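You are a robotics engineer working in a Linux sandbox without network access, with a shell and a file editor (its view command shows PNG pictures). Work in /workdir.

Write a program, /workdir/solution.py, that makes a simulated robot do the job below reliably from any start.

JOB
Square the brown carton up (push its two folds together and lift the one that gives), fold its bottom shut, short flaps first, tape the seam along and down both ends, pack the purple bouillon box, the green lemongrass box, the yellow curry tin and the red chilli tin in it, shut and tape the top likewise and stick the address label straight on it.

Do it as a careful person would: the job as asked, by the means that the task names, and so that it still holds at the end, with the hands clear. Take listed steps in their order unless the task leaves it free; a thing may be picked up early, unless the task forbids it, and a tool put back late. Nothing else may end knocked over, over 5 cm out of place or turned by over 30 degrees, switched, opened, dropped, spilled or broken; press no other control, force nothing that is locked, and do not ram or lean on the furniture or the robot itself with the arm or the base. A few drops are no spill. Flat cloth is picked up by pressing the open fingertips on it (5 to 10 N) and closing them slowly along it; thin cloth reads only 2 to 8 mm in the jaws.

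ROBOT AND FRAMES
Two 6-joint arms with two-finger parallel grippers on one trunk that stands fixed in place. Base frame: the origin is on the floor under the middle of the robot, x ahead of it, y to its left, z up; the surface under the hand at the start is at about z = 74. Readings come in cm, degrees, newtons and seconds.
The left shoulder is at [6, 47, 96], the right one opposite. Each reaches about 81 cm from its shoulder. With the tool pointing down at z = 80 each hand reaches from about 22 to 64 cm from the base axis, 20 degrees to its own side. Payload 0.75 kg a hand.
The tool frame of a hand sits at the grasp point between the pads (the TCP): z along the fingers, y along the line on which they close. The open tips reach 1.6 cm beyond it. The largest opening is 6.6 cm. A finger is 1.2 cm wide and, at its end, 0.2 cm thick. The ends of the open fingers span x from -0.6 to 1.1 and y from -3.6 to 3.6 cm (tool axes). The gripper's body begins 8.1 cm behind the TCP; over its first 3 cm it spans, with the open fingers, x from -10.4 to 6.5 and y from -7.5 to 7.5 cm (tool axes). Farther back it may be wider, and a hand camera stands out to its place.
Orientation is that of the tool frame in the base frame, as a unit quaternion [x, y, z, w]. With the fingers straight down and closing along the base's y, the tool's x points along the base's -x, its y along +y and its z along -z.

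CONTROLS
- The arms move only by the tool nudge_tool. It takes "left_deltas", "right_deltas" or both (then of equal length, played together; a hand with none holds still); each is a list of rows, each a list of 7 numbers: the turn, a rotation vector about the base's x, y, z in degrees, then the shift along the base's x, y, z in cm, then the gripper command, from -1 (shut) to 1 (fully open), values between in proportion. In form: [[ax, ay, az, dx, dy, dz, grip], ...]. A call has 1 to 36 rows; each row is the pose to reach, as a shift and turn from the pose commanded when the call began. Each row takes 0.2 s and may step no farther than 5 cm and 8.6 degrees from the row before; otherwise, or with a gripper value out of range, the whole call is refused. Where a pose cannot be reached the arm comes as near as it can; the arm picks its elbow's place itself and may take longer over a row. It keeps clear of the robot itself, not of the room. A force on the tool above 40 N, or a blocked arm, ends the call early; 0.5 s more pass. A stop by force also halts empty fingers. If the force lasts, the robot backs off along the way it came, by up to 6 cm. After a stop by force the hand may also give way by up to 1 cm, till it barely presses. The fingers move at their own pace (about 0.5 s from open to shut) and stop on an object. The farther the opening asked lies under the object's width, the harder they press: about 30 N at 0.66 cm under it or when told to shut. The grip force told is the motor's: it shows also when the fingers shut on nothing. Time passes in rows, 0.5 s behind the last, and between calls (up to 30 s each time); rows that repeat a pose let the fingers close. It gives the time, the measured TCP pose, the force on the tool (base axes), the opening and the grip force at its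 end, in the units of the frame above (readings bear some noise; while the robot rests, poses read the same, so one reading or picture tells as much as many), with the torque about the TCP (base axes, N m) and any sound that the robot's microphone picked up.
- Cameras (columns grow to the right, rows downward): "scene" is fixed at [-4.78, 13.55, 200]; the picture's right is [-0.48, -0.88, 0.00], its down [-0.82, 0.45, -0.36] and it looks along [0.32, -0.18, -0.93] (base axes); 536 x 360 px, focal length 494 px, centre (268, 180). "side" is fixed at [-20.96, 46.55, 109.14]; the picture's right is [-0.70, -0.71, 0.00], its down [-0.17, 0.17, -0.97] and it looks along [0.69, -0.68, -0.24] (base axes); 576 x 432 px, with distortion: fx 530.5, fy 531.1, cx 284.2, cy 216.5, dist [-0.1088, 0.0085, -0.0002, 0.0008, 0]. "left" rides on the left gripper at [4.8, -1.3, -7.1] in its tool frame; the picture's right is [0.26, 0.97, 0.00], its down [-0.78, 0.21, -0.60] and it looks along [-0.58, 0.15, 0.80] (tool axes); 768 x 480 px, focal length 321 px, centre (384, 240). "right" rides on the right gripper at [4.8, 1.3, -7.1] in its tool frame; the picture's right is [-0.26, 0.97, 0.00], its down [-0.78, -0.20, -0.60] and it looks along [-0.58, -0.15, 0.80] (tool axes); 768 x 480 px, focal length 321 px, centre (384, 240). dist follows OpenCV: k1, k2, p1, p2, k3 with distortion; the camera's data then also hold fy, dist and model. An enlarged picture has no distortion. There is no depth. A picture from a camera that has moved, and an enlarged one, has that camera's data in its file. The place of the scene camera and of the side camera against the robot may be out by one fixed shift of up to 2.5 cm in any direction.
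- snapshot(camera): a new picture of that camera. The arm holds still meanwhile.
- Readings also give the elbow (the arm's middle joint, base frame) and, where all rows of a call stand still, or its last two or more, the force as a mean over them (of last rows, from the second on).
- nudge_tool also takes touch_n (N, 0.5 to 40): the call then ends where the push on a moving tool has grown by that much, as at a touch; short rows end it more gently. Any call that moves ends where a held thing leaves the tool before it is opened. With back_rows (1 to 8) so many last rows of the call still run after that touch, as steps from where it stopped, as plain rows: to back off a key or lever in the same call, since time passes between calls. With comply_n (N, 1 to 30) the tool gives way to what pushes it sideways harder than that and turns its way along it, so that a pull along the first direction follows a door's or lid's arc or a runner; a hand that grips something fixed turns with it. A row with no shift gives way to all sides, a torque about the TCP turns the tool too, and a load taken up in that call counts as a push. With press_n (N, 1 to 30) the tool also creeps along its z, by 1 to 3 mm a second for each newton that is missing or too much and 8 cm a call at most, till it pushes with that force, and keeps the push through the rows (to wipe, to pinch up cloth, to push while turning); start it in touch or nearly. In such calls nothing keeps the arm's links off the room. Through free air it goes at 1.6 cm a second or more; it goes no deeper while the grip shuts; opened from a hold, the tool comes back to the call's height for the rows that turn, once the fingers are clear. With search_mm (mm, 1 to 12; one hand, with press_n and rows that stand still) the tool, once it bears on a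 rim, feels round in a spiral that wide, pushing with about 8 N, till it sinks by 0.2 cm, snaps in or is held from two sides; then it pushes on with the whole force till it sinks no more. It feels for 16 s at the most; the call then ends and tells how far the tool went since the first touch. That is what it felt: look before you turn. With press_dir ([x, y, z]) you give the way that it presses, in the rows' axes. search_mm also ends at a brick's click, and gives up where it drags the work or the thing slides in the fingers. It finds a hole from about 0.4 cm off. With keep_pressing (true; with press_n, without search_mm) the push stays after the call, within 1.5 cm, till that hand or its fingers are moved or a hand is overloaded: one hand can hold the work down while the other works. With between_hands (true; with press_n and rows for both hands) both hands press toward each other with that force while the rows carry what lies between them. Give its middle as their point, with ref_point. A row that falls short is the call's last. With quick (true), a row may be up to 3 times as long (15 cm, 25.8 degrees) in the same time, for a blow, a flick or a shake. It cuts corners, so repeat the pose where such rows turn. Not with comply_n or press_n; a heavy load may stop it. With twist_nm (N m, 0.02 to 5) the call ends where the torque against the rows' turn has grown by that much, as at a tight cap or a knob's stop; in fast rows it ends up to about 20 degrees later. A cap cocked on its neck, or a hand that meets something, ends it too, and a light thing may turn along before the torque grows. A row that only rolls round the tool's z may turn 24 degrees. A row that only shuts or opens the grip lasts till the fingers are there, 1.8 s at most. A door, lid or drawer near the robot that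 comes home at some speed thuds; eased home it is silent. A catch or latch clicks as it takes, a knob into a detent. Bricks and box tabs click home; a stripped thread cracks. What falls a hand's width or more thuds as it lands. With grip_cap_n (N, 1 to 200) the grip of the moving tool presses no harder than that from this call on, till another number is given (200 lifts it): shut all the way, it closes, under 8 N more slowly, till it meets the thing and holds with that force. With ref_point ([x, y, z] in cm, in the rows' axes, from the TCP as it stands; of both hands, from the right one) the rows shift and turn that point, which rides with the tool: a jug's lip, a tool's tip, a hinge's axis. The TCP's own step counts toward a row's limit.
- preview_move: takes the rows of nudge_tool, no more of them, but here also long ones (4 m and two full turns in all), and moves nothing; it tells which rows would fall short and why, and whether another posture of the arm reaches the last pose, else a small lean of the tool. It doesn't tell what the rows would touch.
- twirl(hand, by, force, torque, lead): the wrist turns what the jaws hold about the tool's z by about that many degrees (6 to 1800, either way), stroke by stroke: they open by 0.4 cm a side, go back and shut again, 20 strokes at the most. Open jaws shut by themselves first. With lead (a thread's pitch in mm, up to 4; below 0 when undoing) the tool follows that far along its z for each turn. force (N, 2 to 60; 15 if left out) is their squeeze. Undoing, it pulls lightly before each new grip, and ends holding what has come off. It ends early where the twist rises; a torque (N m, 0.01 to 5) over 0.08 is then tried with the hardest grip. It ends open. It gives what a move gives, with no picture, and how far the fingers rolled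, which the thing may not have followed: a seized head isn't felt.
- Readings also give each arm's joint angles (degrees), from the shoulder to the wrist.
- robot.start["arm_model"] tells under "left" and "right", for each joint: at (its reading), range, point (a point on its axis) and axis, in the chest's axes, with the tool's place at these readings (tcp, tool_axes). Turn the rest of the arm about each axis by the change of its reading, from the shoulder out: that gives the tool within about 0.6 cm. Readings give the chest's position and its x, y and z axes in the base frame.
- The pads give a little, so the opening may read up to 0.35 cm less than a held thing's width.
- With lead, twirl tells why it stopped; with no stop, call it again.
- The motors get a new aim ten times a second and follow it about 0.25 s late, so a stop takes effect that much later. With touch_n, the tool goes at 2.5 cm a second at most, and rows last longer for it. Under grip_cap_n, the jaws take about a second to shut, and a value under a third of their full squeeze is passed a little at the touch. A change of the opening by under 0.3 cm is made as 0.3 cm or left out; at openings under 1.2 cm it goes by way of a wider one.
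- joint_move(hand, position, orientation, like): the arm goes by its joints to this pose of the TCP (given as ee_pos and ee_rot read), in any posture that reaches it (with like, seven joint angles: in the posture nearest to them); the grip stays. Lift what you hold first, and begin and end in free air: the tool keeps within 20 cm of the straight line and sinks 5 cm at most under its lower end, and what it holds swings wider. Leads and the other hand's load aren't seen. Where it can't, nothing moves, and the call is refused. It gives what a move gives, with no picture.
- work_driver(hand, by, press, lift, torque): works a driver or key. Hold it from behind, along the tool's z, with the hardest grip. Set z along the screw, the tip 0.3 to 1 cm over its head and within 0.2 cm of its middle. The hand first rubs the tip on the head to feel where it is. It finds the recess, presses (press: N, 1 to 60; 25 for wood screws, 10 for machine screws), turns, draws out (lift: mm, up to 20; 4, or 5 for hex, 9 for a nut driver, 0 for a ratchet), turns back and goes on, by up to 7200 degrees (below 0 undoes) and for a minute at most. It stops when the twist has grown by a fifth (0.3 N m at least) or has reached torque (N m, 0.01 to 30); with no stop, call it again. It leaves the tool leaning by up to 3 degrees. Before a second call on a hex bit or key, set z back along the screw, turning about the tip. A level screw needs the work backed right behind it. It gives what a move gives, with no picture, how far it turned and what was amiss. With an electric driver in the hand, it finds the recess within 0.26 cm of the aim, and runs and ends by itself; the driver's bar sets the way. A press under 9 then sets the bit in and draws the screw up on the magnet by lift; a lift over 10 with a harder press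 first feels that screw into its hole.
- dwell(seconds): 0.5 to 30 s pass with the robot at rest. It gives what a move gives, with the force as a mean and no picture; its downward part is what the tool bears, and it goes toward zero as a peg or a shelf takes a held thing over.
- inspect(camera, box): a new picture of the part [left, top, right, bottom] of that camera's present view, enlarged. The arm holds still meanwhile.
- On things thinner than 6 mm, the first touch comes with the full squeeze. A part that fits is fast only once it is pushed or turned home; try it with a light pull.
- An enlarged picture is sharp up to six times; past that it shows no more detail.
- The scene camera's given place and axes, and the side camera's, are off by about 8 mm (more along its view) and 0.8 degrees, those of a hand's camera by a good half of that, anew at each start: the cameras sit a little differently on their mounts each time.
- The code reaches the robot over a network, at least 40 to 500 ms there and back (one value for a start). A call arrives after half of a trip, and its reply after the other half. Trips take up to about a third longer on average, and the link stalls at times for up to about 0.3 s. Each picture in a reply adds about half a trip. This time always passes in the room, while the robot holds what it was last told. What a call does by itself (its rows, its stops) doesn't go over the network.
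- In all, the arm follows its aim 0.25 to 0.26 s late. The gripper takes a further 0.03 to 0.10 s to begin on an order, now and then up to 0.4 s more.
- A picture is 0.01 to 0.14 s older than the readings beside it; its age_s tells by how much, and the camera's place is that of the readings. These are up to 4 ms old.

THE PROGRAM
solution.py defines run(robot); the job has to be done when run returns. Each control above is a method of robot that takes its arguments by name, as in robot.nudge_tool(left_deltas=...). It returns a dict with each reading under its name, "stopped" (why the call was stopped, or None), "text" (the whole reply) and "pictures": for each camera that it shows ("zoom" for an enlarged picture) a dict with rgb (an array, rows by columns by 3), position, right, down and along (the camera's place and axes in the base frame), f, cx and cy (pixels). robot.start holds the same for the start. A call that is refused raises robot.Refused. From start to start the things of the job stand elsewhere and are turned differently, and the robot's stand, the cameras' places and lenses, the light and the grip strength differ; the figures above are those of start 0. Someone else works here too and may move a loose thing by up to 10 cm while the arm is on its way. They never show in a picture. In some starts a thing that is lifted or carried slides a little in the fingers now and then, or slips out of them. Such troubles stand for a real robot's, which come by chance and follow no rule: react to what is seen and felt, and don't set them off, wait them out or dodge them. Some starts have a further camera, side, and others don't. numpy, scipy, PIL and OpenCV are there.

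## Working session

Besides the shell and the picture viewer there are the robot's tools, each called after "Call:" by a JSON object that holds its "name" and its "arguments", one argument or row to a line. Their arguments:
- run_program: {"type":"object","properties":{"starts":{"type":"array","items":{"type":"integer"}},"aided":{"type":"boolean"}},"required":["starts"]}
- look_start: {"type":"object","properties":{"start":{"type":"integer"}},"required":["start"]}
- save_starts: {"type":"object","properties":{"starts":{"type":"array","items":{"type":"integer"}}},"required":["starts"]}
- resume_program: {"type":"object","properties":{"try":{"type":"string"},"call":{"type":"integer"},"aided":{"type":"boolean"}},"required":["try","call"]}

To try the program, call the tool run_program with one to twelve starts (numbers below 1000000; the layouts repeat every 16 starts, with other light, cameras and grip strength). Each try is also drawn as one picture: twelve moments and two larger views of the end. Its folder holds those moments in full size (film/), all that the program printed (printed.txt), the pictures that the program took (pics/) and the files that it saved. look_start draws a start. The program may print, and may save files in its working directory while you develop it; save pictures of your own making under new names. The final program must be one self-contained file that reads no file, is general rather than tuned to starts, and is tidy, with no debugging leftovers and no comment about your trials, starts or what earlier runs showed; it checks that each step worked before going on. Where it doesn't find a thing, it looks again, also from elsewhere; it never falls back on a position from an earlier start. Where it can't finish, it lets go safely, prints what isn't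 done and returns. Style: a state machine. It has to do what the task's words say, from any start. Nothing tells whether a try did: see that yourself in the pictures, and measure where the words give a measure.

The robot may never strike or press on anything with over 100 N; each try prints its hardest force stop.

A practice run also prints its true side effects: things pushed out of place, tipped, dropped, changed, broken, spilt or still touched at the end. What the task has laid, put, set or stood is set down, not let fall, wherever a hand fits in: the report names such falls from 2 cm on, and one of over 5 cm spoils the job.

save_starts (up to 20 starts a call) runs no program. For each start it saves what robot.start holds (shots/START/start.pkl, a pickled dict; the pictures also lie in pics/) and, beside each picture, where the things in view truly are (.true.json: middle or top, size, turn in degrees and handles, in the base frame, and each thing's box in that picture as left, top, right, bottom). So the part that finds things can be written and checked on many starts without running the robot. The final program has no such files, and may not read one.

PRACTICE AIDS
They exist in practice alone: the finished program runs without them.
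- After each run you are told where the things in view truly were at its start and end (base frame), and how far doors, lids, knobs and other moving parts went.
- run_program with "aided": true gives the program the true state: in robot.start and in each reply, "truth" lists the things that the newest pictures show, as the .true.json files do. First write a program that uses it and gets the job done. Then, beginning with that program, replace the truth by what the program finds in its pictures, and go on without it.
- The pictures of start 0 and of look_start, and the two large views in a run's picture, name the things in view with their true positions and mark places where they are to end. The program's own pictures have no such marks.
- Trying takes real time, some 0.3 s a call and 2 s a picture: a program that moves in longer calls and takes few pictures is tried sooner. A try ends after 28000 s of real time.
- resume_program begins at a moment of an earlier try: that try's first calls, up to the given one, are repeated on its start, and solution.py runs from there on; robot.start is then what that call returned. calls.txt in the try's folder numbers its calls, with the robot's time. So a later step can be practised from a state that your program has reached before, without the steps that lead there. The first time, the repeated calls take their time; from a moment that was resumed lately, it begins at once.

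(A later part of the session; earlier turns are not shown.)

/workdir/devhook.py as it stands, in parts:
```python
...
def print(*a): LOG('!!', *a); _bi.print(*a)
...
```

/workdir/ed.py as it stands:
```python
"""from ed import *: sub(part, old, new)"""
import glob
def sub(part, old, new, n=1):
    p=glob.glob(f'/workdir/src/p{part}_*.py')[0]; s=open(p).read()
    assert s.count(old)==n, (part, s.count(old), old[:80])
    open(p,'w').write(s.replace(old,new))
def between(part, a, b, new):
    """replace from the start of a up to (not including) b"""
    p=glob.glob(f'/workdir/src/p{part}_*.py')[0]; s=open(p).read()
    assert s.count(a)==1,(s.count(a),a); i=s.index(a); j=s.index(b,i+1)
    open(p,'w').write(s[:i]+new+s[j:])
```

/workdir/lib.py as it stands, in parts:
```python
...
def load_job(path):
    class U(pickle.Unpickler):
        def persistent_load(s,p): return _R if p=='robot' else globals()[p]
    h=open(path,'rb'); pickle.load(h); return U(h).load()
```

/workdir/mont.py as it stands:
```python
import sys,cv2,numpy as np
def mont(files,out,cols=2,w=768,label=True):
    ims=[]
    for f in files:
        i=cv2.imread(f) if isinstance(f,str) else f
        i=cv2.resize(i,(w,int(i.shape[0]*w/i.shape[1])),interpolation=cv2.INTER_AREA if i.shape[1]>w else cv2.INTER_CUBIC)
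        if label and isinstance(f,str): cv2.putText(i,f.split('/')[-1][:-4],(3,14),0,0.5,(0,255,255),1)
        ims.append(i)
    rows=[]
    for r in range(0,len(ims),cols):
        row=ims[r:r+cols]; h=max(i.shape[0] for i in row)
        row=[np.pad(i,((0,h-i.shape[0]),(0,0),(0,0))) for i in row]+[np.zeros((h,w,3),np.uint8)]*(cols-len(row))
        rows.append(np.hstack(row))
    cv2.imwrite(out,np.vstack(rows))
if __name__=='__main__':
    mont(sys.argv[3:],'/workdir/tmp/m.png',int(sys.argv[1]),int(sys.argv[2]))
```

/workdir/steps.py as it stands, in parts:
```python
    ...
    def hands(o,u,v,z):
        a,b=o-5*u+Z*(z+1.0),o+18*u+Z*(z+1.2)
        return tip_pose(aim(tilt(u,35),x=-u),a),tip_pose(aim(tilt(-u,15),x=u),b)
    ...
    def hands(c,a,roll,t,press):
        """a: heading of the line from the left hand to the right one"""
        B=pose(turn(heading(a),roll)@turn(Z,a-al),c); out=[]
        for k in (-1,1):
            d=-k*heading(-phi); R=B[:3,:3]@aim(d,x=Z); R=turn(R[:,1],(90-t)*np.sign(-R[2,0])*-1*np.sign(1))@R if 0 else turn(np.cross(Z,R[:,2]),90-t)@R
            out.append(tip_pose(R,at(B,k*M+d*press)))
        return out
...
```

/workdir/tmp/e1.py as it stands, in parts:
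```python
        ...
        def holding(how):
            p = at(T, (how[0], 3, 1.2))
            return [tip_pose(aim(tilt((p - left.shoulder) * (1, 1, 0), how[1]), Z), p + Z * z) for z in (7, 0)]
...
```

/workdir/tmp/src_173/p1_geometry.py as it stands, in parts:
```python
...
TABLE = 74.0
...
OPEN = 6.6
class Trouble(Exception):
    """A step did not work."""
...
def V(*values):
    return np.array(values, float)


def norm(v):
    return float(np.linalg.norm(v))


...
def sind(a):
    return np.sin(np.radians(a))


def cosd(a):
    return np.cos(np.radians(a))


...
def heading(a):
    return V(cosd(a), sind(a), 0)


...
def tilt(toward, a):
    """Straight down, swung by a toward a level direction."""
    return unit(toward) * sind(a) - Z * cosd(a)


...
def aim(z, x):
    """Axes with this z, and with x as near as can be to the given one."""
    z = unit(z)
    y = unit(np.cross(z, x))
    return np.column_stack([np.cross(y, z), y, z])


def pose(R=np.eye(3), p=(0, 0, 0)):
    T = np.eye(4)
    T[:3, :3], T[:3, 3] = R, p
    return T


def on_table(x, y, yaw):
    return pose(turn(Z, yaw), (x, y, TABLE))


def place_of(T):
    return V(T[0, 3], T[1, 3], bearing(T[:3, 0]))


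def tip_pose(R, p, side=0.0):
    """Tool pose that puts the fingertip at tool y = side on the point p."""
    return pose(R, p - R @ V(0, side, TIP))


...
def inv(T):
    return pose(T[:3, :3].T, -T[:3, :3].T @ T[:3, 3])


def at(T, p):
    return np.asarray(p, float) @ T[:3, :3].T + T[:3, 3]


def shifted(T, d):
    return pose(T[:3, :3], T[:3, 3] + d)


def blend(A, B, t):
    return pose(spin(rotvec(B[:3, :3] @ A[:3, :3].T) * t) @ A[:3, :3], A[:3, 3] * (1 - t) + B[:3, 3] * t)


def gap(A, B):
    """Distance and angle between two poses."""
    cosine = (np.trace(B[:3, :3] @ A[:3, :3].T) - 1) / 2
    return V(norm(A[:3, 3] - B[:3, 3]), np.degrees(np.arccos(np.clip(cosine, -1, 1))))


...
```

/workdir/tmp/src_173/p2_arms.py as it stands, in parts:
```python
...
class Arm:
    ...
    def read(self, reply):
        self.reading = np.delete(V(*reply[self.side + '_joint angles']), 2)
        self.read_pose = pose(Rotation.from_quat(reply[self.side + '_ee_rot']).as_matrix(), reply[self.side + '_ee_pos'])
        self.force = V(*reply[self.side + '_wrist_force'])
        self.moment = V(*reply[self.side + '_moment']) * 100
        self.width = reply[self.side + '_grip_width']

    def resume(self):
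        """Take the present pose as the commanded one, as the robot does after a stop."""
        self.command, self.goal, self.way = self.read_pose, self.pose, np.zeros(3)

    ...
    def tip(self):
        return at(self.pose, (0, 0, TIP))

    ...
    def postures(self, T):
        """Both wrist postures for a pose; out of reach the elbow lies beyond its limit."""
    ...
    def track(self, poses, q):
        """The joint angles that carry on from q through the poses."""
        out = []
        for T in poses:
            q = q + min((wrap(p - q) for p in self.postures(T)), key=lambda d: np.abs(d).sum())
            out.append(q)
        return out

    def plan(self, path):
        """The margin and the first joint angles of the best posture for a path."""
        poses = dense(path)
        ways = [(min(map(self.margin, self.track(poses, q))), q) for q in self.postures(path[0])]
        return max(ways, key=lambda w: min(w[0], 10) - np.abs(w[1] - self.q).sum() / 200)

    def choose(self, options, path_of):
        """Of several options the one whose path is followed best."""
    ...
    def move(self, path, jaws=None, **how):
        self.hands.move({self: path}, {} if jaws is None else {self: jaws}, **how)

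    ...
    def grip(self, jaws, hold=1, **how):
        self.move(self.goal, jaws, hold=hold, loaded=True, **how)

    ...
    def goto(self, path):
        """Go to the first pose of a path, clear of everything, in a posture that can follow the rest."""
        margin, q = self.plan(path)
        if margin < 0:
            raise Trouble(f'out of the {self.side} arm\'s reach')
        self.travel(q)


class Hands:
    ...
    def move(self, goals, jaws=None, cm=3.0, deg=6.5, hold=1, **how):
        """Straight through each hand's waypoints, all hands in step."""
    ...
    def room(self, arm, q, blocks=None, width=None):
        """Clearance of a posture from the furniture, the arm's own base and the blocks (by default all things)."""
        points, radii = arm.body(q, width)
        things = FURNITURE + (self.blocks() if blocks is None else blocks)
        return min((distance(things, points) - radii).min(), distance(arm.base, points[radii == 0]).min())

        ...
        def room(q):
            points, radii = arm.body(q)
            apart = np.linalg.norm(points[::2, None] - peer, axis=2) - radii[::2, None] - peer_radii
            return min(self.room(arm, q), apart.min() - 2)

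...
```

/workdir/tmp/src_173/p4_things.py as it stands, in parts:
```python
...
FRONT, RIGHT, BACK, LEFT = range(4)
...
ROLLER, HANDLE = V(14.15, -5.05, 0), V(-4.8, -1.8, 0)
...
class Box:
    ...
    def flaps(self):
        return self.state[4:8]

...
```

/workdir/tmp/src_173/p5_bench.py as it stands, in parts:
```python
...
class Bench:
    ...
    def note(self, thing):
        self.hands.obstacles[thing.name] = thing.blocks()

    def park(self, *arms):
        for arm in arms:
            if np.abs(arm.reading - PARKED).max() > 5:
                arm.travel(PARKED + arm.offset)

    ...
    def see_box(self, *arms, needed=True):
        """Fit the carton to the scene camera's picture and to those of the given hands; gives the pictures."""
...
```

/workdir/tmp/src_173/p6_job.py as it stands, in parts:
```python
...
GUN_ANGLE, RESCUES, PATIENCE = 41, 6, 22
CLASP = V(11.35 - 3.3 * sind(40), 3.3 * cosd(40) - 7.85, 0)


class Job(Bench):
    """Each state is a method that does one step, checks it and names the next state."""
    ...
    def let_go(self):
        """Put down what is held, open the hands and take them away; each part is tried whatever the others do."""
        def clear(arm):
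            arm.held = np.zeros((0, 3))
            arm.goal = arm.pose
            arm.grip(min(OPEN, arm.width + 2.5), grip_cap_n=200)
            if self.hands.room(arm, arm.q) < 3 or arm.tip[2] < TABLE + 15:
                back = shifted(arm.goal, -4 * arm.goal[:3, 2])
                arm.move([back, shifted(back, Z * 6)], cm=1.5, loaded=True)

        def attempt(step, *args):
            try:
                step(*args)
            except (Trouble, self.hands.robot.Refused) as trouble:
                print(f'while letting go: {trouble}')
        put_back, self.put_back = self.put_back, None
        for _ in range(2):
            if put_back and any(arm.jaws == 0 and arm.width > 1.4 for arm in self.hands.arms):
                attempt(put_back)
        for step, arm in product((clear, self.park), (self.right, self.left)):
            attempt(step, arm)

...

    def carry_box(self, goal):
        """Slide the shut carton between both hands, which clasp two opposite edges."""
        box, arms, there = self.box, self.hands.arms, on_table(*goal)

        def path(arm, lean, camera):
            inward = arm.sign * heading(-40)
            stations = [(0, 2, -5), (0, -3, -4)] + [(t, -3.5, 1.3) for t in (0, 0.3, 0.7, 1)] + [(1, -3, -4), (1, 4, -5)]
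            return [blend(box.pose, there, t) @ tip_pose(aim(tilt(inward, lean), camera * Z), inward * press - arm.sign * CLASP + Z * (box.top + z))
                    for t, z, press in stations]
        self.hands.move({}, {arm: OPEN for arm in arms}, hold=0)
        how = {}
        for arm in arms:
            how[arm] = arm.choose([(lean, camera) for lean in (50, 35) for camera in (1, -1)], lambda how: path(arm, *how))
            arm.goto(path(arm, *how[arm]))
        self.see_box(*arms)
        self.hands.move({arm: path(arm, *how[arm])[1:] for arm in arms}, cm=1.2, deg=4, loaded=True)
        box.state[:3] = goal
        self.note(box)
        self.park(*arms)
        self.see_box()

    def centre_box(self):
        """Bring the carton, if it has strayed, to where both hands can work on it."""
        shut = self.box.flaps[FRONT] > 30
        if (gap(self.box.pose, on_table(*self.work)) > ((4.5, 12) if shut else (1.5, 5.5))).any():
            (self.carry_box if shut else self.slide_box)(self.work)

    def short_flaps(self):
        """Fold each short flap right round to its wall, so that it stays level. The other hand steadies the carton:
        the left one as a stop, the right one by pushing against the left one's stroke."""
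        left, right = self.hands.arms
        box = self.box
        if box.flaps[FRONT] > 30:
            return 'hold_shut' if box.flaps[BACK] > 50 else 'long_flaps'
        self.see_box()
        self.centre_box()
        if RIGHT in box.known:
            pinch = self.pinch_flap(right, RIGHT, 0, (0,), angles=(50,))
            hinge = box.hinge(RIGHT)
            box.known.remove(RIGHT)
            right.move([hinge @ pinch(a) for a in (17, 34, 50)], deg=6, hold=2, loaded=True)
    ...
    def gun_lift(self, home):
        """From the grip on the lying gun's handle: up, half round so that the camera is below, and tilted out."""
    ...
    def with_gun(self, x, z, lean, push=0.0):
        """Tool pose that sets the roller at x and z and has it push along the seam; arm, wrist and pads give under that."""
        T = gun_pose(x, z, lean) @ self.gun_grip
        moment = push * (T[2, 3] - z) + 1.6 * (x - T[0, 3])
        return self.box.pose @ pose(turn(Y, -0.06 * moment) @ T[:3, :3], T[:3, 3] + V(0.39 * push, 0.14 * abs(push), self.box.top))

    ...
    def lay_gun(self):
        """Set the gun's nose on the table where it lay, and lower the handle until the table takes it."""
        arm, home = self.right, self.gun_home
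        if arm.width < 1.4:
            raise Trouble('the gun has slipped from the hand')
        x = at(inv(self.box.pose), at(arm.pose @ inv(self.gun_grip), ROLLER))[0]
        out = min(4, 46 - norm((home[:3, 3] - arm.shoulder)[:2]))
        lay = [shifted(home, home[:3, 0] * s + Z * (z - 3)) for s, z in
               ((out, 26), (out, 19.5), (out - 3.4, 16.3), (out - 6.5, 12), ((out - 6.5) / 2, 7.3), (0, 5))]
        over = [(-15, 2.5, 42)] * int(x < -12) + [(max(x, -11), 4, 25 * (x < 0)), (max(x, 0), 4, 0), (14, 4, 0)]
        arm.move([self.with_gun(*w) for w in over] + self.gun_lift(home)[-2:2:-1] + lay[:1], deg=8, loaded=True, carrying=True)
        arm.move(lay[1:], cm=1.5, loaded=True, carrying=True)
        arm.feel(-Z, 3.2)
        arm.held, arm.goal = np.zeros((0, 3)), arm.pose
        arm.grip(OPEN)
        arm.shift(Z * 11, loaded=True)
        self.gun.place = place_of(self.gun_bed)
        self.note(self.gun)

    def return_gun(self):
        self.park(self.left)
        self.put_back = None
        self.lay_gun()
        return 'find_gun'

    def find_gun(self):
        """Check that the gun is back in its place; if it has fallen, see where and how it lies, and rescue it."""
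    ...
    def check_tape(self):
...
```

```bash
cd /workdir && cat > tmp/e174.py <<'EOF'
from ed import *
sub(6, """CLASP = V(11.35 - 3.3 * sind(40), 3.3 * cosd(40) - 7.85, 0)
""", """CLASP = V(11.35 - 3.3 * sind(40), 3.3 * cosd(40) - 7.85, 0)
# By bearing from the carton's middle: the point between two open fingertips that touch an edge or a wall there.
CLASPS = {-40: CLASP, -90: -7.85 * Y, 0: 11.35 * X, 40: CLASP * (1, -1, 1), -140: CLASP * (-1, 1, 1), 90: 7.85 * Y}
""")
s = open('src/p6_job.py').read()
a, b = s.index("    def carry_box(self, goal):"), s.index("    def short_flaps(self):")
s = s[:a] + '''    def carry_box(self, goal):
        """Slide the shut carton toward a place as far as the hands reach: clasped between both, or else pushed by one."""
        box, both, target = self.box, self.hands.arms, on_table(*goal)
        blocks, start = self.hands.blocks([box.name]), box.pose

        def path(arm, angle, there, lean, camera):
            inward = arm.sign * heading(angle)
            stations = [(0, 2, -5), (0, -3, -4)] + [(t, -3.5, 1.3) for t in (0, 0.3, 0.7, 1)] + [(1, -3, -4), (1, 4, -5)]
            return [blend(box.pose, there, t) @ tip_pose(aim(tilt(inward, lean), camera * Z), inward * press - arm.sign * CLASPS[angle] + Z * (box.top + z))
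                    for t, z, press in stations]

        def possible(arm, way):
            margin, q = arm.plan(way)
            return margin > 2 and all(self.hands.room(arm, x, blocks, OPEN) > 0 for x in arm.track(way, q))

        def holds(arm, angle, there):
            among = lambda leans: [how for how in product(leans, (1, -1)) if possible(arm, path(arm, angle, there, *how))]
            return among((50, 35)) or among((15,))
        ways = [(both, angle, pose(blend(start, target, turned)[:3, :3], blend(start, target, slid)[:3, 3]))
                for slid, turned, angle in product((1, 0.5), (1, 0.6, 0.3, 0), CLASPS)]
        for arm, angle in product(both, CLASPS):
            inward = start[:3, :3] @ heading(angle) * arm.sign
            ways.append(([arm], angle, shifted(start, inward * np.clip((target - start)[:3, 3] @ inward - 2, 0, 15))))
        rest = lambda there: gap(there, target) @ (1, 0.2)
        ways = sorted((way for way in ways if rest(way[2]) < rest(start) - 2), key=lambda way: rest(way[2]) - 4 * len(way[0]))
        arms, *way = next((way for way in ways if all(holds(arm, *way[1:]) for arm in way[0])), [None])
        if arms is None:
            raise Trouble('the carton has strayed out of reach')
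        self.hands.move({}, {arm: OPEN for arm in arms}, hold=0)
        how = {}
        for arm in arms:
            how[arm] = arm.choose(holds(arm, *way), lambda how: path(arm, *way, *how))
            arm.goto(path(arm, *way, *how[arm]))
        self.see_box(*arms)
        self.hands.move({arm: path(arm, *way, *how[arm])[1:] for arm in arms}, cm=1.2, deg=4, loaded=True)
        box.state[:3] = place_of(way[1])
        self.note(box)
        self.park(*arms)
        self.see_box()

    def centre_box(self):
        """Bring the carton, if it has strayed, to where both hands can work on it."""
        shut = self.box.flaps[FRONT] > 30
        for _ in range(4 if shut else 1):
            if (gap(self.box.pose, on_table(*self.work)) > ((4.5, 12) if shut else (1.5, 5.5))).any():
                (self.carry_box if shut else self.slide_box)(self.work)

''' + s[b:]
open('src/p6_job.py', 'w').write(s)
sub(6, '''        """Set the gun's nose on the table where it lay, and lower the handle until the table takes it."""
''', '''        """From wherever on its way the gun is: set its nose on the table where it lay, and lower the handle until the table takes it."""
''')
sub(6, """[(max(x, -11), 4, 25 * (x < 0)), (max(x, 0), 4, 0), (14, 4, 0)]
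        arm.move([self.with_gun(*w) for w in over] + self.gun_lift(home)[-2:2:-1] + lay[:1], deg=8, loaded=True, carrying=True)
        arm.move(lay[1:], cm=1.5, loaded=True, carrying=True)
""", """[(max(x, -11), 4, 25 * (x < 0)), (max(x, 0), 4, 0)]
        way = [self.with_gun(14, 4, 0)] + self.gun_lift(home)[-2:2:-1] + lay
        passed = 0 if x < 12 else np.argmin([gap(T, arm.pose) @ (1, 0.25) for T in way])
        if not passed:
            arm.move([self.with_gun(*w) for w in over], cm=1.6, deg=5, hold=0, loaded=True, carrying=True)
        if way[passed:-5]:
            arm.move(way[passed:-5], deg=8, loaded=True, carrying=True)
        arm.move(way[passed:][-5:], cm=1.5, loaded=True, carrying=True)
        self.put_back = None
""")
sub(6, """        self.park(self.left)
        self.put_back = None
        self.lay_gun()
""", """        self.park(self.left)
        self.lay_gun()
""")
sub(6, """        def clear(arm):
            arm.held = np.zeros((0, 3))
            arm.goal = arm.pose
            arm.grip(min(OPEN, arm.width + 2.5), grip_cap_n=200)
            if self.hands.room(arm, arm.q) < 3 or arm.tip[2] < TABLE + 15:
""", """        holding = lambda arm: arm.jaws == 0 and arm.width > 1.4

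        def clear(arm):
            arm.held, arm.goal, held = np.zeros((0, 3)), arm.pose, holding(arm)
            arm.grip(min(OPEN, arm.width + 2.5), grip_cap_n=200)
            if held or self.hands.room(arm, arm.q) < 3 or arm.tip[2] < TABLE + 15:
""")
sub(6, "if put_back and any(arm.jaws == 0 and arm.width > 1.4 for arm in self.hands.arms):", "if put_back and any(map(holding, self.hands.arms)):")
EOF
PYTHONPATH=.:$PYTHONPATH python3 tmp/e174.py; grep -n "carry_box\|centre_box\|CLASP\b" src/*.py | cut -c1-150; grep -n "def gap" -A4 src/p1_geometry.py; grep -n "def place_of" -A3 src/*.py; cat lib.py | head -40; cat build.py | head -50; grep '^==' runs/170_start194/log.txt | head -20; ls runs/170_start194/*.pkl | head -20; ls
```

```text
src/p6_job.py:8:CLASP = V(11.35 - 3.3 * sind(40), 3.3 * cosd(40) - 7.85, 0)
src/p6_job.py:10:CLASPS = {-40: CLASP, -90: -7.85 * Y, 0: 11.35 * X, 40: CLASP * (1, -1, 1), -140: CLASP * (-1, 1, 1), 90: 7.85 * Y}
src/p6_job.py:325:    def carry_box(self, goal):
src/p6_job.py:365:    def centre_box(self):
src/p6_job.py:370:                (self.carry_box if shut else self.slide_box)(self.work)
src/p6_job.py:380:        self.centre_box()
src/p6_job.py:456:        self.centre_box()
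src/p6_job.py:820:        self.centre_box()
src/p6_job.py:841:        self.centre_box()
src/p6_job.py:858:            B = pose(turn(heading(line), roll) @ turn(Z, line - bearing(CLASP)), middle)
src/p6_job.py:861:            return tip_pose(turn(np.cross(Z, R[:, 2]), 90 - pitch) @ R, at(B, -arm.sign * CLASP + inward * press))
src/p6_job.py:865:            line = box.state[2] + bearing(CLASP)
src/p6_job.py:878:        self.box = Box((*spot, last + bearing(CLASP)), 90, True)
src/p6_job.py:888:        self.centre_box()
124:def gap(A, B):
125-    """Distance and angle between two poses."""
126-    cosine = (np.trace(B[:3, :3] @ A[:3, :3].T) - 1) / 2
127-    return V(norm(A[:3, 3] - B[:3, 3]), np.degrees(np.arccos(np.clip(cosine, -1, 1))))
128-
src/p1_geometry.py:93:def place_of(T):
src/p1_geometry.py-94-    return V(T[0, 3], T[1, 3], bearing(T[:3, 0]))
src/p1_geometry.py-95-
src/p1_geometry.py-96-
"""exec the parts into one namespace: from lib import *"""
import glob,os,sys,pickle,json,time
for _f in sorted(glob.glob('/workdir/src/p*.py')): exec(compile(open(_f).read(),_f,'exec'),globals())
np.set_printoptions(precision=2,suppress=True,linewidth=170)
def load_pic(path):
    p=json.load(open(path.replace('.png','.json'))); p={k:(np.array(v,float) if isinstance(v,list) else v) for k,v in p.items()}
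    p['rgb']=cv2.imread(path)[...,::-1].copy(); return p
def drawn(view,solids,colour=None):
    im=np.ascontiguousarray(view.rgb[...,::-1]); S=view.local(np.array(solids))
    for uv,W in view.outlines(S).values(): cv2.polylines(im,[np.round(uv*8).astype(np.int32)],True,(255,200,0),1,cv2.LINE_AA,3)
    r=colour and view.rim(S)
    if r:
        st=np.maximum(r[4],.9); f,g,h=find_edges(view.tint(colour),view.hidden(colour),r[2],r[3]*st[:,None],5); hit=g&(np.abs(f*st/r[4])<2.5)
        for p,a,b in zip(r[2],hit,h):
            if a or not b: cv2.circle(im,tuple(np.round(p).astype(int).tolist()),2,(0,255,0) if a else (0,0,255),-1)
    return im
class _R:
    start={}; Refused=KeyError
def load_job(path):
    class U(pickle.Unpickler):
        def persistent_load(s,p): return _R if p=='robot' else globals()[p]
    h=open(path,'rb'); pickle.load(h); return U(h).load()
"""python3 build.py [final | key=value ...]"""
import sys,glob,re
src=''.join(open(f).read() for f in sorted(glob.glob('/workdir/src/p*.py')))
if sys.argv[1:]!=['final']:
    DEV={}
    for a in sys.argv[1:]:
        k,v=a.split('=',1)
        try: DEV[k]=eval(v) if k!='fix' else v
        except (NameError,SyntaxError): DEV[k]=v
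    job=src[src.index('class Job(Bench)'):]
    states=sorted(n for n in set(re.findall(r"'(\w+)'",job)) if f'    def {n}(self):' in job)
    extra=open(f'/workdir/tmp/{DEV["x"]}.py').read()+'\nJob.experiment=experiment\n' if 'x' in DEV else ''
    if extra: states.append('experiment'); DEV['then']='experiment'
    src+='\n'+extra+f'\n\nDEV = {DEV!r}\nDEV_STATES = {states!r}\n'+open('/workdir/devhook.py').read()
    print(DEV,len(states),'states')
compile(src,'solution.py','exec'); open('/workdir/solution.py','w').write(src)
import runpy,os; os.chdir('/workdir/tmp'); runpy.run_path('/workdir/solution.py')
== survey at call None t 0 cpu 0
== calibrate at call 2 t 6 cpu 1
== take_stock at call 65 t 98 cpu 4
== make_room at call 65 t 98 cpu 5
== make_room at call 90 t 121 cpu 6
== stand_up at call 90 t 121 cpu 6
== square at call 125 t 179 cpu 7
== short_flaps at call 144 t 228 cpu 7
== long_flaps at call 176 t 285 cpu 9
== fetch_gun at call 198 t 320 cpu 10
== hang_gun at call 211 t 344 cpu 11
== tape at call 215 t 348 cpu 11
== return_gun at call 249 t 410 cpu 12
== find_gun at call 263 t 441 cpu 12
== check_tape at call 264 t 444 cpu 13
== turn_over at call 278 t 463 cpu 14
== open_top at call 292 t 493 cpu 14
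== pack at call 327 t 551 cpu 16
== pack at call 351 t 584 cpu 19
== pack at call 385 t 630 cpu 20
runs/170_start194/box_145.pkl
runs/170_start194/box_146.pkl
runs/170_start194/box_150.pkl
runs/170_start194/box_158.pkl
runs/170_start194/box_167.pkl
runs/170_start194/box_171.pkl
runs/170_start194/box_179.pkl
runs/170_start194/box_188.pkl
runs/170_start194/box_194.pkl
runs/170_start194/box_200.pkl
runs/170_start194/box_227.pkl
runs/170_start194/box_237.pkl
runs/170_start194/box_268.pkl
runs/170_start194/box_279.pkl
runs/170_start194/box_286.pkl
runs/170_start194/box_295.pkl
runs/170_start194/box_299.pkl
runs/170_start194/box_306.pkl
runs/170_start194/box_311.pkl
runs/170_start194/box_318.pkl
__pycache__
base.py
build.py
devhook.py
dry.py
ed.py
eyes.py
flip.py
layout.py
lg.py
lib.py
mont.py
pics
pnp.py
runs
shots
solution.py
src
start0
steps.py
tl.sh
tmp
tw.sh
xl.sh
```

```bash
cd /workdir && ls runs/170_start194/job_* | tr '\n' ' '; cat devhook.py | head -90; cat > tmp/t174.py <<'EOF'
from lib import *
import time
for f in sorted(glob.glob('runs/170_start2*/job_*return_gun.pkl'))[::3]:
    j=load_job(f); arm=j.right; home=j.gun_home
    out = min(4, 46 - norm((home[:3, 3] - arm.shoulder)[:2]))
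    lay = [shifted(home, home[:3, 0] * s + Z * (z - 3)) for s, z in ((out, 26), (out, 19.5), (out - 3.4, 16.3), (out - 6.5, 12), ((out - 6.5) / 2, 7.3), (0, 5))]
    way = [j.with_gun(14, 4, 0)] + j.gun_lift(home)[-2:2:-1] + lay
    X_=lambda T: at(inv(j.box.pose), at(T @ inv(j.gun_grip), ROLLER))[0]
    print(f[5:17], 'x along way', np.array([X_(T) for T in way]).round(0), 'passed', [int(np.argmin([gap(T, j.with_gun(*w)) @ (1, .25) for T in way])) for w in ((12.5,-4.5,-6),(17,2.5,3),(15,-3.5,-6))],
      'elbow', [round(arm.postures(j.with_gun(*w))[0][2]) for w in ((-15,2.5,42),(-11,4,25),(0,4,0),(14,4,0))], np.array([min(arm.postures(j.with_gun(*w)),key=lambda q:np.abs(q-arm.q).sum())[3:] for w in ((-15,2.5,42),(-11,4,25),(0,4,0),(14,4,0))]).round(0).tolist())
f=sorted(glob.glob('runs/170_start194/job_*check_tape.pkl'))
print(f)
for place in ((41.6,-0.7,1),(62.4,-38.5,-40),(48,-30,-46),(45,-18,-40),(35,-8,-50),(40,-14,-75),(40,-14,-100),(40,-14,20),(52,-10,-46),(33,-25,-20),(45,-35,-70),(36,0,-60),(55,-20,0)):
    j=load_job([x for x in f if '444' in x][0]); j.box.state[:3]=place; j.note(j.box)
    log=[]
    j.hands.move=lambda g,*a,**k: log.append(''.join(a.side[0] for a in g)) if g else None
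    j.see_box=lambda *a,**k: None if a else log.append(j.box.state[:3].round(0).tolist()); j.park=lambda *a: None
    for a in j.hands.arms: a.goto=lambda p: None
    t=time.time()
    try: j.centre_box()
    except Trouble as e: log.append(str(e))
    print(place, log, round(time.time()-t,1))
print(j.work)
EOF
PYTHONPATH=.:$PYTHONPATH timeout 170 python3 tmp/t174.py
```

```text
runs/170_start194/job_1053.5_return_gun.pkl runs/170_start194/job_1085.3_find_gun.pkl runs/170_start194/job_1088.5_check_tape.pkl runs/170_start194/job_1108.8_stick_label.pkl runs/170_start194/job_1168.0_check_label.pkl runs/170_start194/job_120.7_make_room.pkl runs/170_start194/job_120.7_stand_up.pkl runs/170_start194/job_178.6_square.pkl runs/170_start194/job_228.4_short_flaps.pkl runs/170_start194/job_285.3_long_flaps.pkl runs/170_start194/job_320.3_fetch_gun.pkl runs/170_start194/job_343.6_hang_gun.pkl runs/170_start194/job_348.2_tape.pkl runs/170_start194/job_409.6_return_gun.pkl runs/170_start194/job_441.2_find_gun.pkl runs/170_start194/job_444.4_check_tape.pkl runs/170_start194/job_462.6_turn_over.pkl runs/170_start194/job_493.0_open_top.pkl runs/170_start194/job_5.9_calibrate.pkl runs/170_start194/job_550.6_pack.pkl runs/170_start194/job_583.8_pack.pkl runs/170_start194/job_629.5_pack.pkl runs/170_start194/job_665.8_pack.pkl runs/170_start194/job_716.3_pack.pkl runs/170_start194/job_748.5_pack.pkl runs/170_start194/job_792.0_pack.pkl runs/170_start194/job_823.2_pack.pkl runs/170_start194/job_867.1_short_flaps.pkl runs/170_start194/job_926.4_long_flaps.pkl runs/170_start194/job_965.1_fetch_gun.pkl runs/170_start194/job_97.7_make_room.pkl runs/170_start194/job_97.7_take_stock.pkl runs/170_start194/job_988.4_hang_gun.pkl runs/170_start194/job_992.9_tape.pkl 

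# ---- development hook (not part of the final program)
import sys as _sys, os as _os, pickle as _pk, glob as _glob, re as _re, traceback as _tb, time as _time, builtins as _bi
np.set_printoptions(precision=1, suppress=True, linewidth=220)
_log = open('log.txt', 'w', buffering=1)
def LOG(*a): _bi.print(*a, file=_log)
def print(*a): LOG('!!', *a); _bi.print(*a)
def _where():
    f, out = _sys._getframe(1), []
    while f:
        s = f.f_locals.get('self')
        if isinstance(s, Bench) and f.f_code.co_name not in ('run', 'g', '<lambda>', '<listcomp>', '<dictcomp>', '<genexpr>'): out.append(f'{f.f_code.co_name}:{f.f_lineno}')
        f = f.f_back
    return '<'.join(out[:1] + out[1:][-1:])
def _drawn(view, solids, colour):
    im = np.ascontiguousarray(view.rgb[..., ::-1]); S = view.local(np.array(solids))
    for uv, W in view.outlines(S).values(): cv2.polylines(im, [np.round(np.clip(uv, -1e5, 1e5) * 8).astype(np.int32)], True, (255, 200, 0), 1, cv2.LINE_AA, 3)
    r = view.rim(S)
    if r:
        st = np.maximum(r[4], .9); f, g, h = find_edges(view.tint(colour), view.hidden(colour), r[2], r[3] * st[:, None], 5); hit = g & (np.abs(f * st / r[4]) < 3)
        for p, a, b in zip(r[2], hit, h):
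            if a or not b: cv2.circle(im, tuple(np.round(p).astype(int).tolist()), 2, (0, 255, 0) if a else (0, 0, 255), -1)
    return im
class _Tap:
    def __init__(s, robot): s.robot, s.start, s.Refused, s.n, s.job, s.truth, s.move, s.t, s.fits = robot, robot.start, robot.Refused, 0, None, {}, None, 0, 0
    def __getattr__(s, name):
        def call(**k):
            s.n += 1
            try: r = getattr(s.robot, name)(**k)
            except s.Refused as e: LOG(s.n, _where(), name, 'REFUSED', str(e)[:200]); s.n -= 1; raise
            s.t = r.get('time_s', s.t)
            if 'right_moment' in r: s.last = r
            if 'truth' in r: s.truth = {t['name']: t for t in r['truth']}
            line = f"{s.n} {s.t:.0f}s {_where()} {name[:5]}"
            if name in ('nudge_tool', 'joint_move', 'dwell'):
                s.move = s.n, r['time_s'], r['right_ee_pos']
                for a in s.job.hands.arms:
                    if a.side + '_deltas' in k or k.get('hand') == a.side:
                        a.read(r)
                        line += f" {a.side[0].upper()}{len(k.get(a.side + '_deltas', []))} tip{a.tip} " + (f"lag{a.lag} a{gap(a.goal, a.pose)[1]:.0f} F{a.force.round()} w{a.width:.2f}" + (f" M{(s.job.box.pose[:3, :3].T @ a.moment).round()}" if ('tape' in _where() or 'exper' in _where()) and a.side == 'right' else '') if name != 'joint_move' else f'q{a.q.round()}')
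                text = r['text']; extra = _re.findall(r'(?:heard|sound)[^\n]*', text) + [l for l in text.split('\n') if 'short' in l]
                line += ''.join(' | ' + x[:200] for x in extra) + (f" STOP {r['stopped']}" if r['stopped'] else '')
            else: line += ' ' + k.get('camera', '')
            LOG(_re.sub(r'\[ +', '[', _re.sub(r' +', ' ', line)).replace('. ', ' ').replace('.]', ']'))
            if name == 'nudge_tool' and _where().split('<')[-1].split(':')[0] in DEV.get('probe', ()):
                cv2.imwrite(f'f{s.n:03d}_probe.jpg', s.inspect(camera='scene', box=[160, 70, 428, 250])['pictures']['zoom']['rgb'][..., ::-1]); LOG('      ' + _true_box() + ''.join(_roller(v) for n, v in s.truth.items() if n == 'red tape gun' and 'tape' in _where()))
                if DEV.get('gunpics') and 'right_deltas' in k and 'red tape gun' in s.truth:
                    j, tr = s.job, dict(s.truth); v = j.eyes.hand(j.right)
                    _pk.dump(dict(png=cv2.imencode('.png', v.rgb)[1], f=v.f, centre=v.centre, camera=v.camera, white=j.eyes.white['right'], tool=j.right.pose, grip=j.gun_grip, B=_tap.B, box=j.box.pose @ pose(p=Z * j.box.top), gun=tr['red tape gun'], w=j.right.width, where=_where()), open(f'gun_{s.n:03d}.pkl', 'wb'))
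            return r
        return call
_lead = Arm.lead
def _lead2(self, path):
    qs = np.array(self.track([self.goal] + path, self.q)) - self.offset
    if qs[:, 2].min() < 24 or (qs > LIMITS[:, 1]).any() or (qs < LIMITS[:, 0]).any(): LOG('    LIMIT', self.side, _where(), qs.min(0).round(), qs.max(0).round())
    return _lead(self, path)
Arm.lead = _lead2
def _roller(v):
    j, t = _tap.job, _tap.truth; B = j.box.pose @ pose(p=Z * j.box.top)
    out = f" read{at(inv(B), at(j.right.pose @ inv(j.gun_grip), ROLLER))} G{_tap.last.get('right_grip_force')}"
    if 'brown carton' in t and 'brown carton back wall' in t:
        a, b = V(*t['brown carton']['centre']), V(*t['brown carton back wall']['centre']); m = (a + b) / 2
        yaw = t['brown carton']['yaw']; yaw += 180 * (abs(wrap(yaw - j.box.state[2])) > 90)
        _tap.B = pose(turn(Z, yaw), V(m[0], m[1], TABLE + j.box.top))
    else: _tap.B = B
    if not v.get('handles'): out += f" centre{at(inv(_tap.B), v['centre'])} model{at(inv(B), at(j.right.pose @ inv(j.gun_grip), 0 * X))}"
    if v.get('handles'):
        c, h = at(inv(_tap.B), v['centre']), at(inv(_tap.B), v['handles'][0]); d = unit(c - h); n = unit(np.cross(d, np.cross(-Y, d)))
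        x = turn(n, -np.degrees(np.arctan2(1.8, 9.35))) @ d
        G = inv(B) @ j.right.pose @ inv(j.gun_grip)
        out += f" true{c + x * ROLLER[0] + np.cross(n, x) * ROLLER[1]} lean {np.degrees(np.arctan2(x[0], -x[2])):.0f} read {np.degrees(np.arctan2(G[0, 0], -G[2, 0])):.0f}"
    return out
def _true_box():
    t = _tap.truth
    if 'brown carton' not in t: return ''
    c = t['brown carton']; out = f"truth front{V(*c['centre'])} yaw {c['yaw']} tilt {c['tilt']}"
    if 'brown carton back wall' in t: out += f" mid{(V(*c['centre']) + t['brown carton back wall']['centre']) / 2}"
    return out + ' ' + ' '.join(n.split()[2][0] + f"{v['now']:.0f}" for n, v in sorted(t.items()) if n.startswith('brown carton ') and 'now' in v and ('top' if _tap.job.box and _tap.job.box.upright else 'bottom') in n) + ''.join(f" sq{v['now']:.0f}" for n, v in t.items() if n == 'brown carton left wall')
_fit = Fit.__init__
def _fit2(self, views, colour, model, *a, **k):
    _fit(self, views, colour, model, *a, **k); _tap.fits += 1; tag = f'{_tap.n:03d}_{_tap.fits:03d}'
    if len(self.x) == 5 and self.share < 0.7: return
    line = f'    fit {tag} {colour} share {self.share:.2f} n {self.count}'
    if len(self.x) < 20:
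        line += f' x{self.x} sd {np.sqrt(np.trace(self.cov[:2, :2])):.2f}'
        T = _tap.truth
        if colour == 'tape': S = model(self.x); line += f' roll {S[0].mean(0)} roller {S[1].mean(0)}'
        if colour == 'card': line += '\n      ' + _true_box()
        for n, v in T.items():
170_start205 x along way [14. 22. 13. 16. 29. 43. 51. 51. 49. 47. 49. 52.] passed [0, 0, 0] elbow [65, 81, 93, 83] [[-60.0, 79.0, 38.0], [-47.0, 63.0, 37.0], [3.0, 43.0, -6.0], [21.0, 50.0, -32.0]]
170_start206 x along way [14. 17.  9. 12. 25. 38. 44. 44. 42. 39. 41. 42.] passed [0, 0, 0] elbow [68, 77, 80, 66] [[-58.0, 84.0, 30.0], [-41.0, 72.0, 24.0], [7.0, 60.0, -13.0], [19.0, 68.0, -33.0]]
170_start208 x along way [14. 19. 27. 35. 40. 42. 47. 47. 44. 41. 43. 44.] passed [0, 0, 0] elbow [70, 84, 93, 81] [[-60.0, 80.0, 41.0], [-47.0, 64.0, 37.0], [4.0, 46.0, -7.0], [20.0, 53.0, -33.0]]
170_start209 x along way [14. 20. 12. 16. 29. 42. 45. 45. 42. 40. 41. 42.] passed [0, 0, 0] elbow [66, 82, 92, 82] [[-58.0, 81.0, 37.0], [-45.0, 65.0, 35.0], [4.0, 46.0, -8.0], [19.0, 53.0, -33.0]]
170_start211 x along way [14. 14. 23. 30. 34. 33. 29. 29. 27. 24. 25. 26.] passed [0, 0, 0] elbow [69, 83, 92, 81] [[-58.0, 82.0, 37.0], [-44.0, 66.0, 34.0], [4.0, 48.0, -9.0], [18.0, 55.0, -33.0]]
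170_start212 x along way [14. 16.  7.  8. 19. 33. 31. 31. 30. 28. 29. 29.] passed [0, 0, 0] elbow [77, 91, 100, 89] [[-61.0, 75.0, 41.0], [-49.0, 58.0, 38.0], [9.0, 39.0, -15.0], [28.0, 48.0, -43.0]]
['runs/170_start194/job_1088.5_check_tape.pkl', 'runs/170_start194/job_444.4_check_tape.pkl']
(41.6, -0.7, 1) ['lr', [40.0, -14.0, -13.0], 'lr', [40.0, -14.0, -46.0]] 1.5
(62.4, -38.5, -40) ['the carton has strayed out of reach'] 2.3
(48, -30, -46) ['r', [47.0, -16.0, -46.0], 'lr', [40.0, -14.0, -46.0]] 1.8
(45, -18, -40) ['lr', [40.0, -14.0, -46.0]] 0.2
(35, -8, -50) ['lr', [40.0, -14.0, -46.0]] 0.2
(40, -14, -75) ['lr', [40.0, -14.0, -46.0]] 0.3
(40, -14, -100) ['lr', [40.0, -14.0, -46.0]] 0.2
(40, -14, 20) ['lr', [40.0, -14.0, -20.0], 'lr', [40.0, -14.0, -46.0]] 0.9
(52, -10, -46) ['lr', [40.0, -14.0, -46.0]] 0.2
(33, -25, -20) ['lr', [40.0, -14.0, -46.0]] 0.2
(45, -35, -70) ['r', [40.0, -21.0, -70.0], 'lr', [40.0, -14.0, -46.0]] 1.7
(36, 0, -60) ['lr', [40.0, -14.0, -46.0]] 0.2
(55, -20, 0) ['the carton has strayed out of reach'] 1.7
[ 40.  -14.5 -46. ]
```

```bash
cd /workdir && cat > tmp/e174b.py <<'EOF'
from ed import *
sub(6, """        over = [(-15, 2.5, 42)] * int(x < -12) + [(max(x, -11), 4, 25 * (x < 0)), (max(x, 0), 4, 0)]
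""", """        over = [self.with_gun(*w) for w in [(-15, 2.5, 42)] * int(x < -12) + [(max(x, -11), 5, 25 * (x < 0)), (max(x, 0), 4.5, 0)]]
""")
sub(6, """        passed = 0 if x < 12 else np.argmin([gap(T, arm.pose) @ (1, 0.25) for T in way])
        if not passed:
            arm.move([self.with_gun(*w) for w in over], cm=1.6""", """        passed = max(0, np.argmin([gap(T, arm.pose) @ (1, 0.25) for T in over + way]) - len(over))
        if not passed:
            arm.move(over, cm=1.6""")
EOF
PYTHONPATH=.:$PYTHONPATH python3 tmp/e174b.py
cat > tmp/x174.py <<'EOF'
def experiment(self):
    play, cuts = self.hands.play, [5, None, 14]
    def cut(paths, jaws=None, **k):
        n = cuts.pop(0) if cuts and k.get('carrying') else None
        if n is None: return play(paths, jaws, **k)
        play({a: p[:n] for a, p in paths.items()}, jaws, **k)
        for a in paths: a.resume()
        raise Trouble('injected stop')
    self.hands.play = cut
    try: self.park(self.left); self.lay_gun()
    except Trouble as e: print(e); self.let_go()
    del self.hands.play
    print(self.find_gun(), self.gun_home is None)
    self.see_box()
    for goal in ((41.6, -3, 1), (46, -29, -46)):
        for k in range(2):
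            if (gap(self.box.pose, on_table(*goal)) > (3, 8)).any():
                try: self.carry_box(goal)
                except Trouble as e: print(e); self.let_go()
                print('out', self.box.state[:3])
        try: self.centre_box()
        except Trouble as e: print(e); self.let_go()
        print('back', self.box.state[:3])
EOF
python3 build.py src=170_start194 call=249 x=x174 shots=0; tail -45 devhook.py | cut -c1-220; python3 mont.py 2 640 runs/173_start224/pics/852_zoom.png runs/173_start224/pics/853_left.png runs/173_start224/pics/876_scene.png runs/173_start224/pics/904_zoom.png
```

```text
{'src': '170_start194', 'call': 249, 'x': 'x174', 'shots': 0, 'then': 'experiment'} 21 states
def coverage(view, points, aside):
    r = _cov(view, points, aside); im = np.ascontiguousarray(view.rgb[..., ::-1]); LOG('    coverage', r)
    for p in view.pixel(points): cv2.circle(im, tuple(np.round(np.clip(p, -1e4, 1e4)).astype(int).tolist()), 1, (255, 0, 0), -1)
    cv2.imwrite(f'f{_tap.n:03d}_cov.jpg', im); return r
class _P(_pk.Pickler):
    def persistent_id(s, o): return 'robot' if o is _tap else o.__name__ if isinstance(o, type) and globals().get(o.__name__) is o else None
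class _U(_pk.Unpickler):
    def persistent_load(s, p): return _tap if p == 'robot' else globals()[p]
class _Stop(Exception): pass
def _state(name, f):
    def g(self):
        LOG(f'== {name} at call {_tap.move and _tap.move[0]} t {_tap.t:.0f} cpu {_time.process_time():.0f}')
        if _tap.move:
            with open(f'job_{_tap.move[1]:.1f}_{name}.pkl', 'wb') as h:
                _pk.dump((_tap.move, name), h); o = self.eyes.overview; keep = dict(o.__dict__)
                for k in ('rgb', 'light', 'hue', 'chroma', 'dark'): o.__dict__.pop(k, None)
                _P(h).dump(self); o.__dict__.update(keep)
        if name == DEV.get('stop') or (name, self.done) == DEV.get('stop'): raise _Stop
        try: return f(self)
        except Trouble:
            LOG('   ', ' '.join(f'{x.name}:{x.lineno}' for x in _tb.extract_tb(_sys.exc_info()[2])[1:])); self.troubled = getattr(self, 'troubled', 0) + 1
            for cam in ('scene', 'left', 'right') if DEV.get('shots', 1) else ():
                cv2.imwrite(f'f{_tap.n + 1:03d}_trouble_{cam}.jpg', (self.eyes.scene(grid((25, 60), (-35, 5), (80, 80))) if cam == 'scene' else self.eyes.hand(getattr(self, cam))).rgb[..., ::-1])
            LOG('      ' + _true_box())
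            if self.troubled > DEV.get('troubles', 99): LOG('!!', name, _sys.exc_info()[1]); _bi.print(name, _sys.exc_info()[1]); raise _Stop
            raise
    return g
for _n in DEV_STATES: setattr(Job, _n, _state(_n, getattr(Job, _n)))
def run(robot):
    global _tap
    _tap = _Tap(robot); t = robot.start['time_s']; state = 'survey'
    if t > 0:
        hits = []
        for p in sorted(_glob.glob(f'/workdir/runs/{DEV["src"]}*/job_*.pkl'), key=lambda p: -_os.path.getmtime(p)):
            move, name = _pk.load(open(p, 'rb'))
            if move[0] == DEV['call'] and DEV.get('state', name) == name: hits.append(p)
        h = open(hits[-1], 'rb'); _tap.move, state = _pk.load(h); job = _U(h).load(); _tap.n = _tap.move[0]; job.troubled = 0; LOG('resumed', hits[-1], np.subtract(_tap.move[2], robot.start['right_ee_pos']))
        for a in job.hands.arms: a.read(robot.start)
        state = DEV.get('then', state); exec(DEV.get('fix', ''), globals(), dict(job=job))
    else: job = Job(_tap)
    _tap.job = job
    try: job.run(state)
    except _Stop: LOG('stopped')
    except Exception: LOG(_tb.format_exc()); _bi.print(_tb.format_exc()[-400:])
    LOG(f'end t {_tap.t:.0f} cpu {_time.process_time():.0f}')
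```

View /workdir/tmp/m.png

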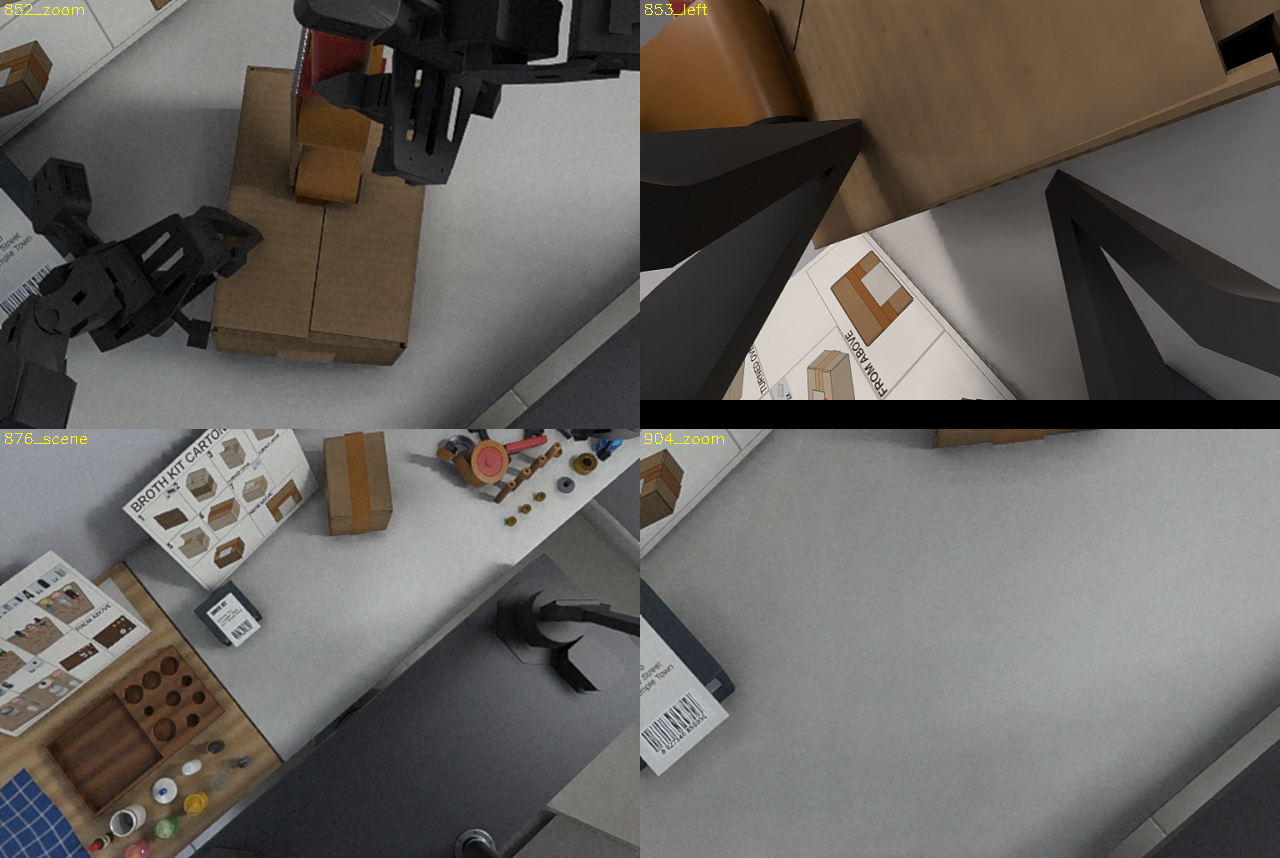

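Call:
{"name": "resume_program", "arguments": {
  "try": "170_start194",
  "call": 249,
  "aided": true
}}

```text
start 194: the program ran to its end; ended at 592 s after 94 calls; force stops 0; side effects: none; picture: runs/174_start194/film.png
truly, at the start (base frame, cm): brown carton middle [41.9, -12.9, 74.2], turned -96.0 degrees; purple bouillon box middle [27.1, 11.5, 75.6], turned -2.0 degrees; brown carton inside top [37.4, -12.4, 81.8], turned -96.0 degrees; green lemongrass box middle [29.8, 23.0, 75.7], turned 155.0 degrees; yellow curry tin middle [44.5, 10.6, 75.9], turned -79.0 degrees; red chilli tin middle [46.4, 19.6, 75.8], turned -160.0 degrees; address label middle [55.1, 8.5, 81.5], turned -84.0 degrees; brown carton left bottom flap middle [33.8, -8.4, 74.8], turned to 0.0 degrees (shut 90.0, open 0.0); brown carton front bottom flap middle [33.0, -11.9, 74.2], turned to 0.0 degrees (shut 90.0, open 0.0); brown carton left wall middle [42.3, -9.4, 74.8], turned to 2.0 degrees (shut 90.0, open 0.0); brown carton back bottom flap middle [31.4, -26.8, 75.1], turned to 0.0 degrees (shut 90.0, open 0.0); brown carton right bottom flap middle [31.4, -30.3, 74.4], turned to -0.0 degrees (shut 90.0, open 0.0); brown carton back wall middle [40.2, -27.8, 75.1], turned to 178.0 degrees (shut 90.0, open 0.0); brown carton left top flap middle [50.7, -10.3, 74.8], turned to 0.0 degrees (shut 90.0, open 0.0); brown carton front top flap middle [50.7, -13.8, 74.2], turned to 0.0 degrees (shut 90.0, open 0.0); blue toothpick holder middle [26.2, 33.5, 76.9], turned -90.0 degrees
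truly, at the end (base frame, cm): brown carton middle [34.4, -19.4, 86.6], turned -44.0 degrees; purple bouillon box middle [27.1, 11.5, 75.6], turned -2.0 degrees; brown carton inside top [39.8, -14.0, 91.1], turned -44.0 degrees; green lemongrass box middle [29.8, 23.0, 75.7], turned 155.0 degrees; yellow curry tin middle [44.5, 10.6, 75.9], turned -79.0 degrees; red chilli tin middle [46.4, 19.6, 75.8], turned -160.0 degrees; address label middle [55.1, 8.5, 81.5], turned -84.0 degrees; wooden leg middle [36.1, -80.0, 78.0], turned -90.0 degrees; green dip pot middle [26.2, 57.2, 75.8], turned -90.0 degrees; broth cup lid middle [33.4, 53.0, 75.4], turned -90.0 degrees; thumb nut middle [35.6, -85.7, 74.6], turned -90.0 degrees; steel drip dish middle [49.6, -63.5, 75.0], turned -90.0 degrees; brass flame cover middle [28.1, -88.8, 74.9], turned -90.0 degrees; yellow dip pot middle [26.2, 48.5, 75.8], turned -90.0 degrees; black support ring middle [50.1, -79.5, 74.5], turned -90.0 degrees; red tape gun middle [46.0, -49.5, 76.9], turned -12.0 degrees
truly, parts that move: brown carton left bottom flap turns from 90 (shut) to 0 (open) degrees: 0 at the start, 0 to 156.7 on the way, 92.3 at the end; brown carton front bottom flap turns from 90 (shut) to 0 (open) degrees: 0 at the start, 0 to 90.4 on the way, 90.3 at the end; brown carton left wall turns from 90 (shut) to 0 (open) degrees: 2 at the start, 2 to 135 on the way, 87.4 at the end; brown carton back bottom flap turns from 90 (shut) to 0 (open) degrees: 0 at the start, -29.2 to 90.5 on the way, 90.4 at the end; brown carton right bottom flap turns from 90 (shut) to 0 (open) degrees: -0 at the start, -0.1 to 157.5 on the way, 95.4 at the end; brown carton back wall turns from 90 (shut) to 0 (open) degrees: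 178 at the start, 45 to 178 on the way, 92.6 at the end; brown carton left top flap turns from 90 (shut) to 0 (open) degrees: 0 at the start, 0 to 0 on the way, -0 at the end; brown carton front top flap turns from 90 (shut) to 0 (open) degrees: 0 at the start, -0.2 to 8.2 on the way, 0.4 at the end
injected stop
while letting go: injected stop
check_tape True
out [ 41.3  -3.1 -24.1]
out [ 41.7  -3.4 -13.1]
back [ 39.8 -14.4 -44.4]
out [ 42.9 -21.4 -45.7]
out [ 44.4 -24.9 -45.3]
back [ 39.9 -14.3 -44.8]
Not done: tape its bottom, pack the goods, fold its top, tape its top, stick the label on.
```

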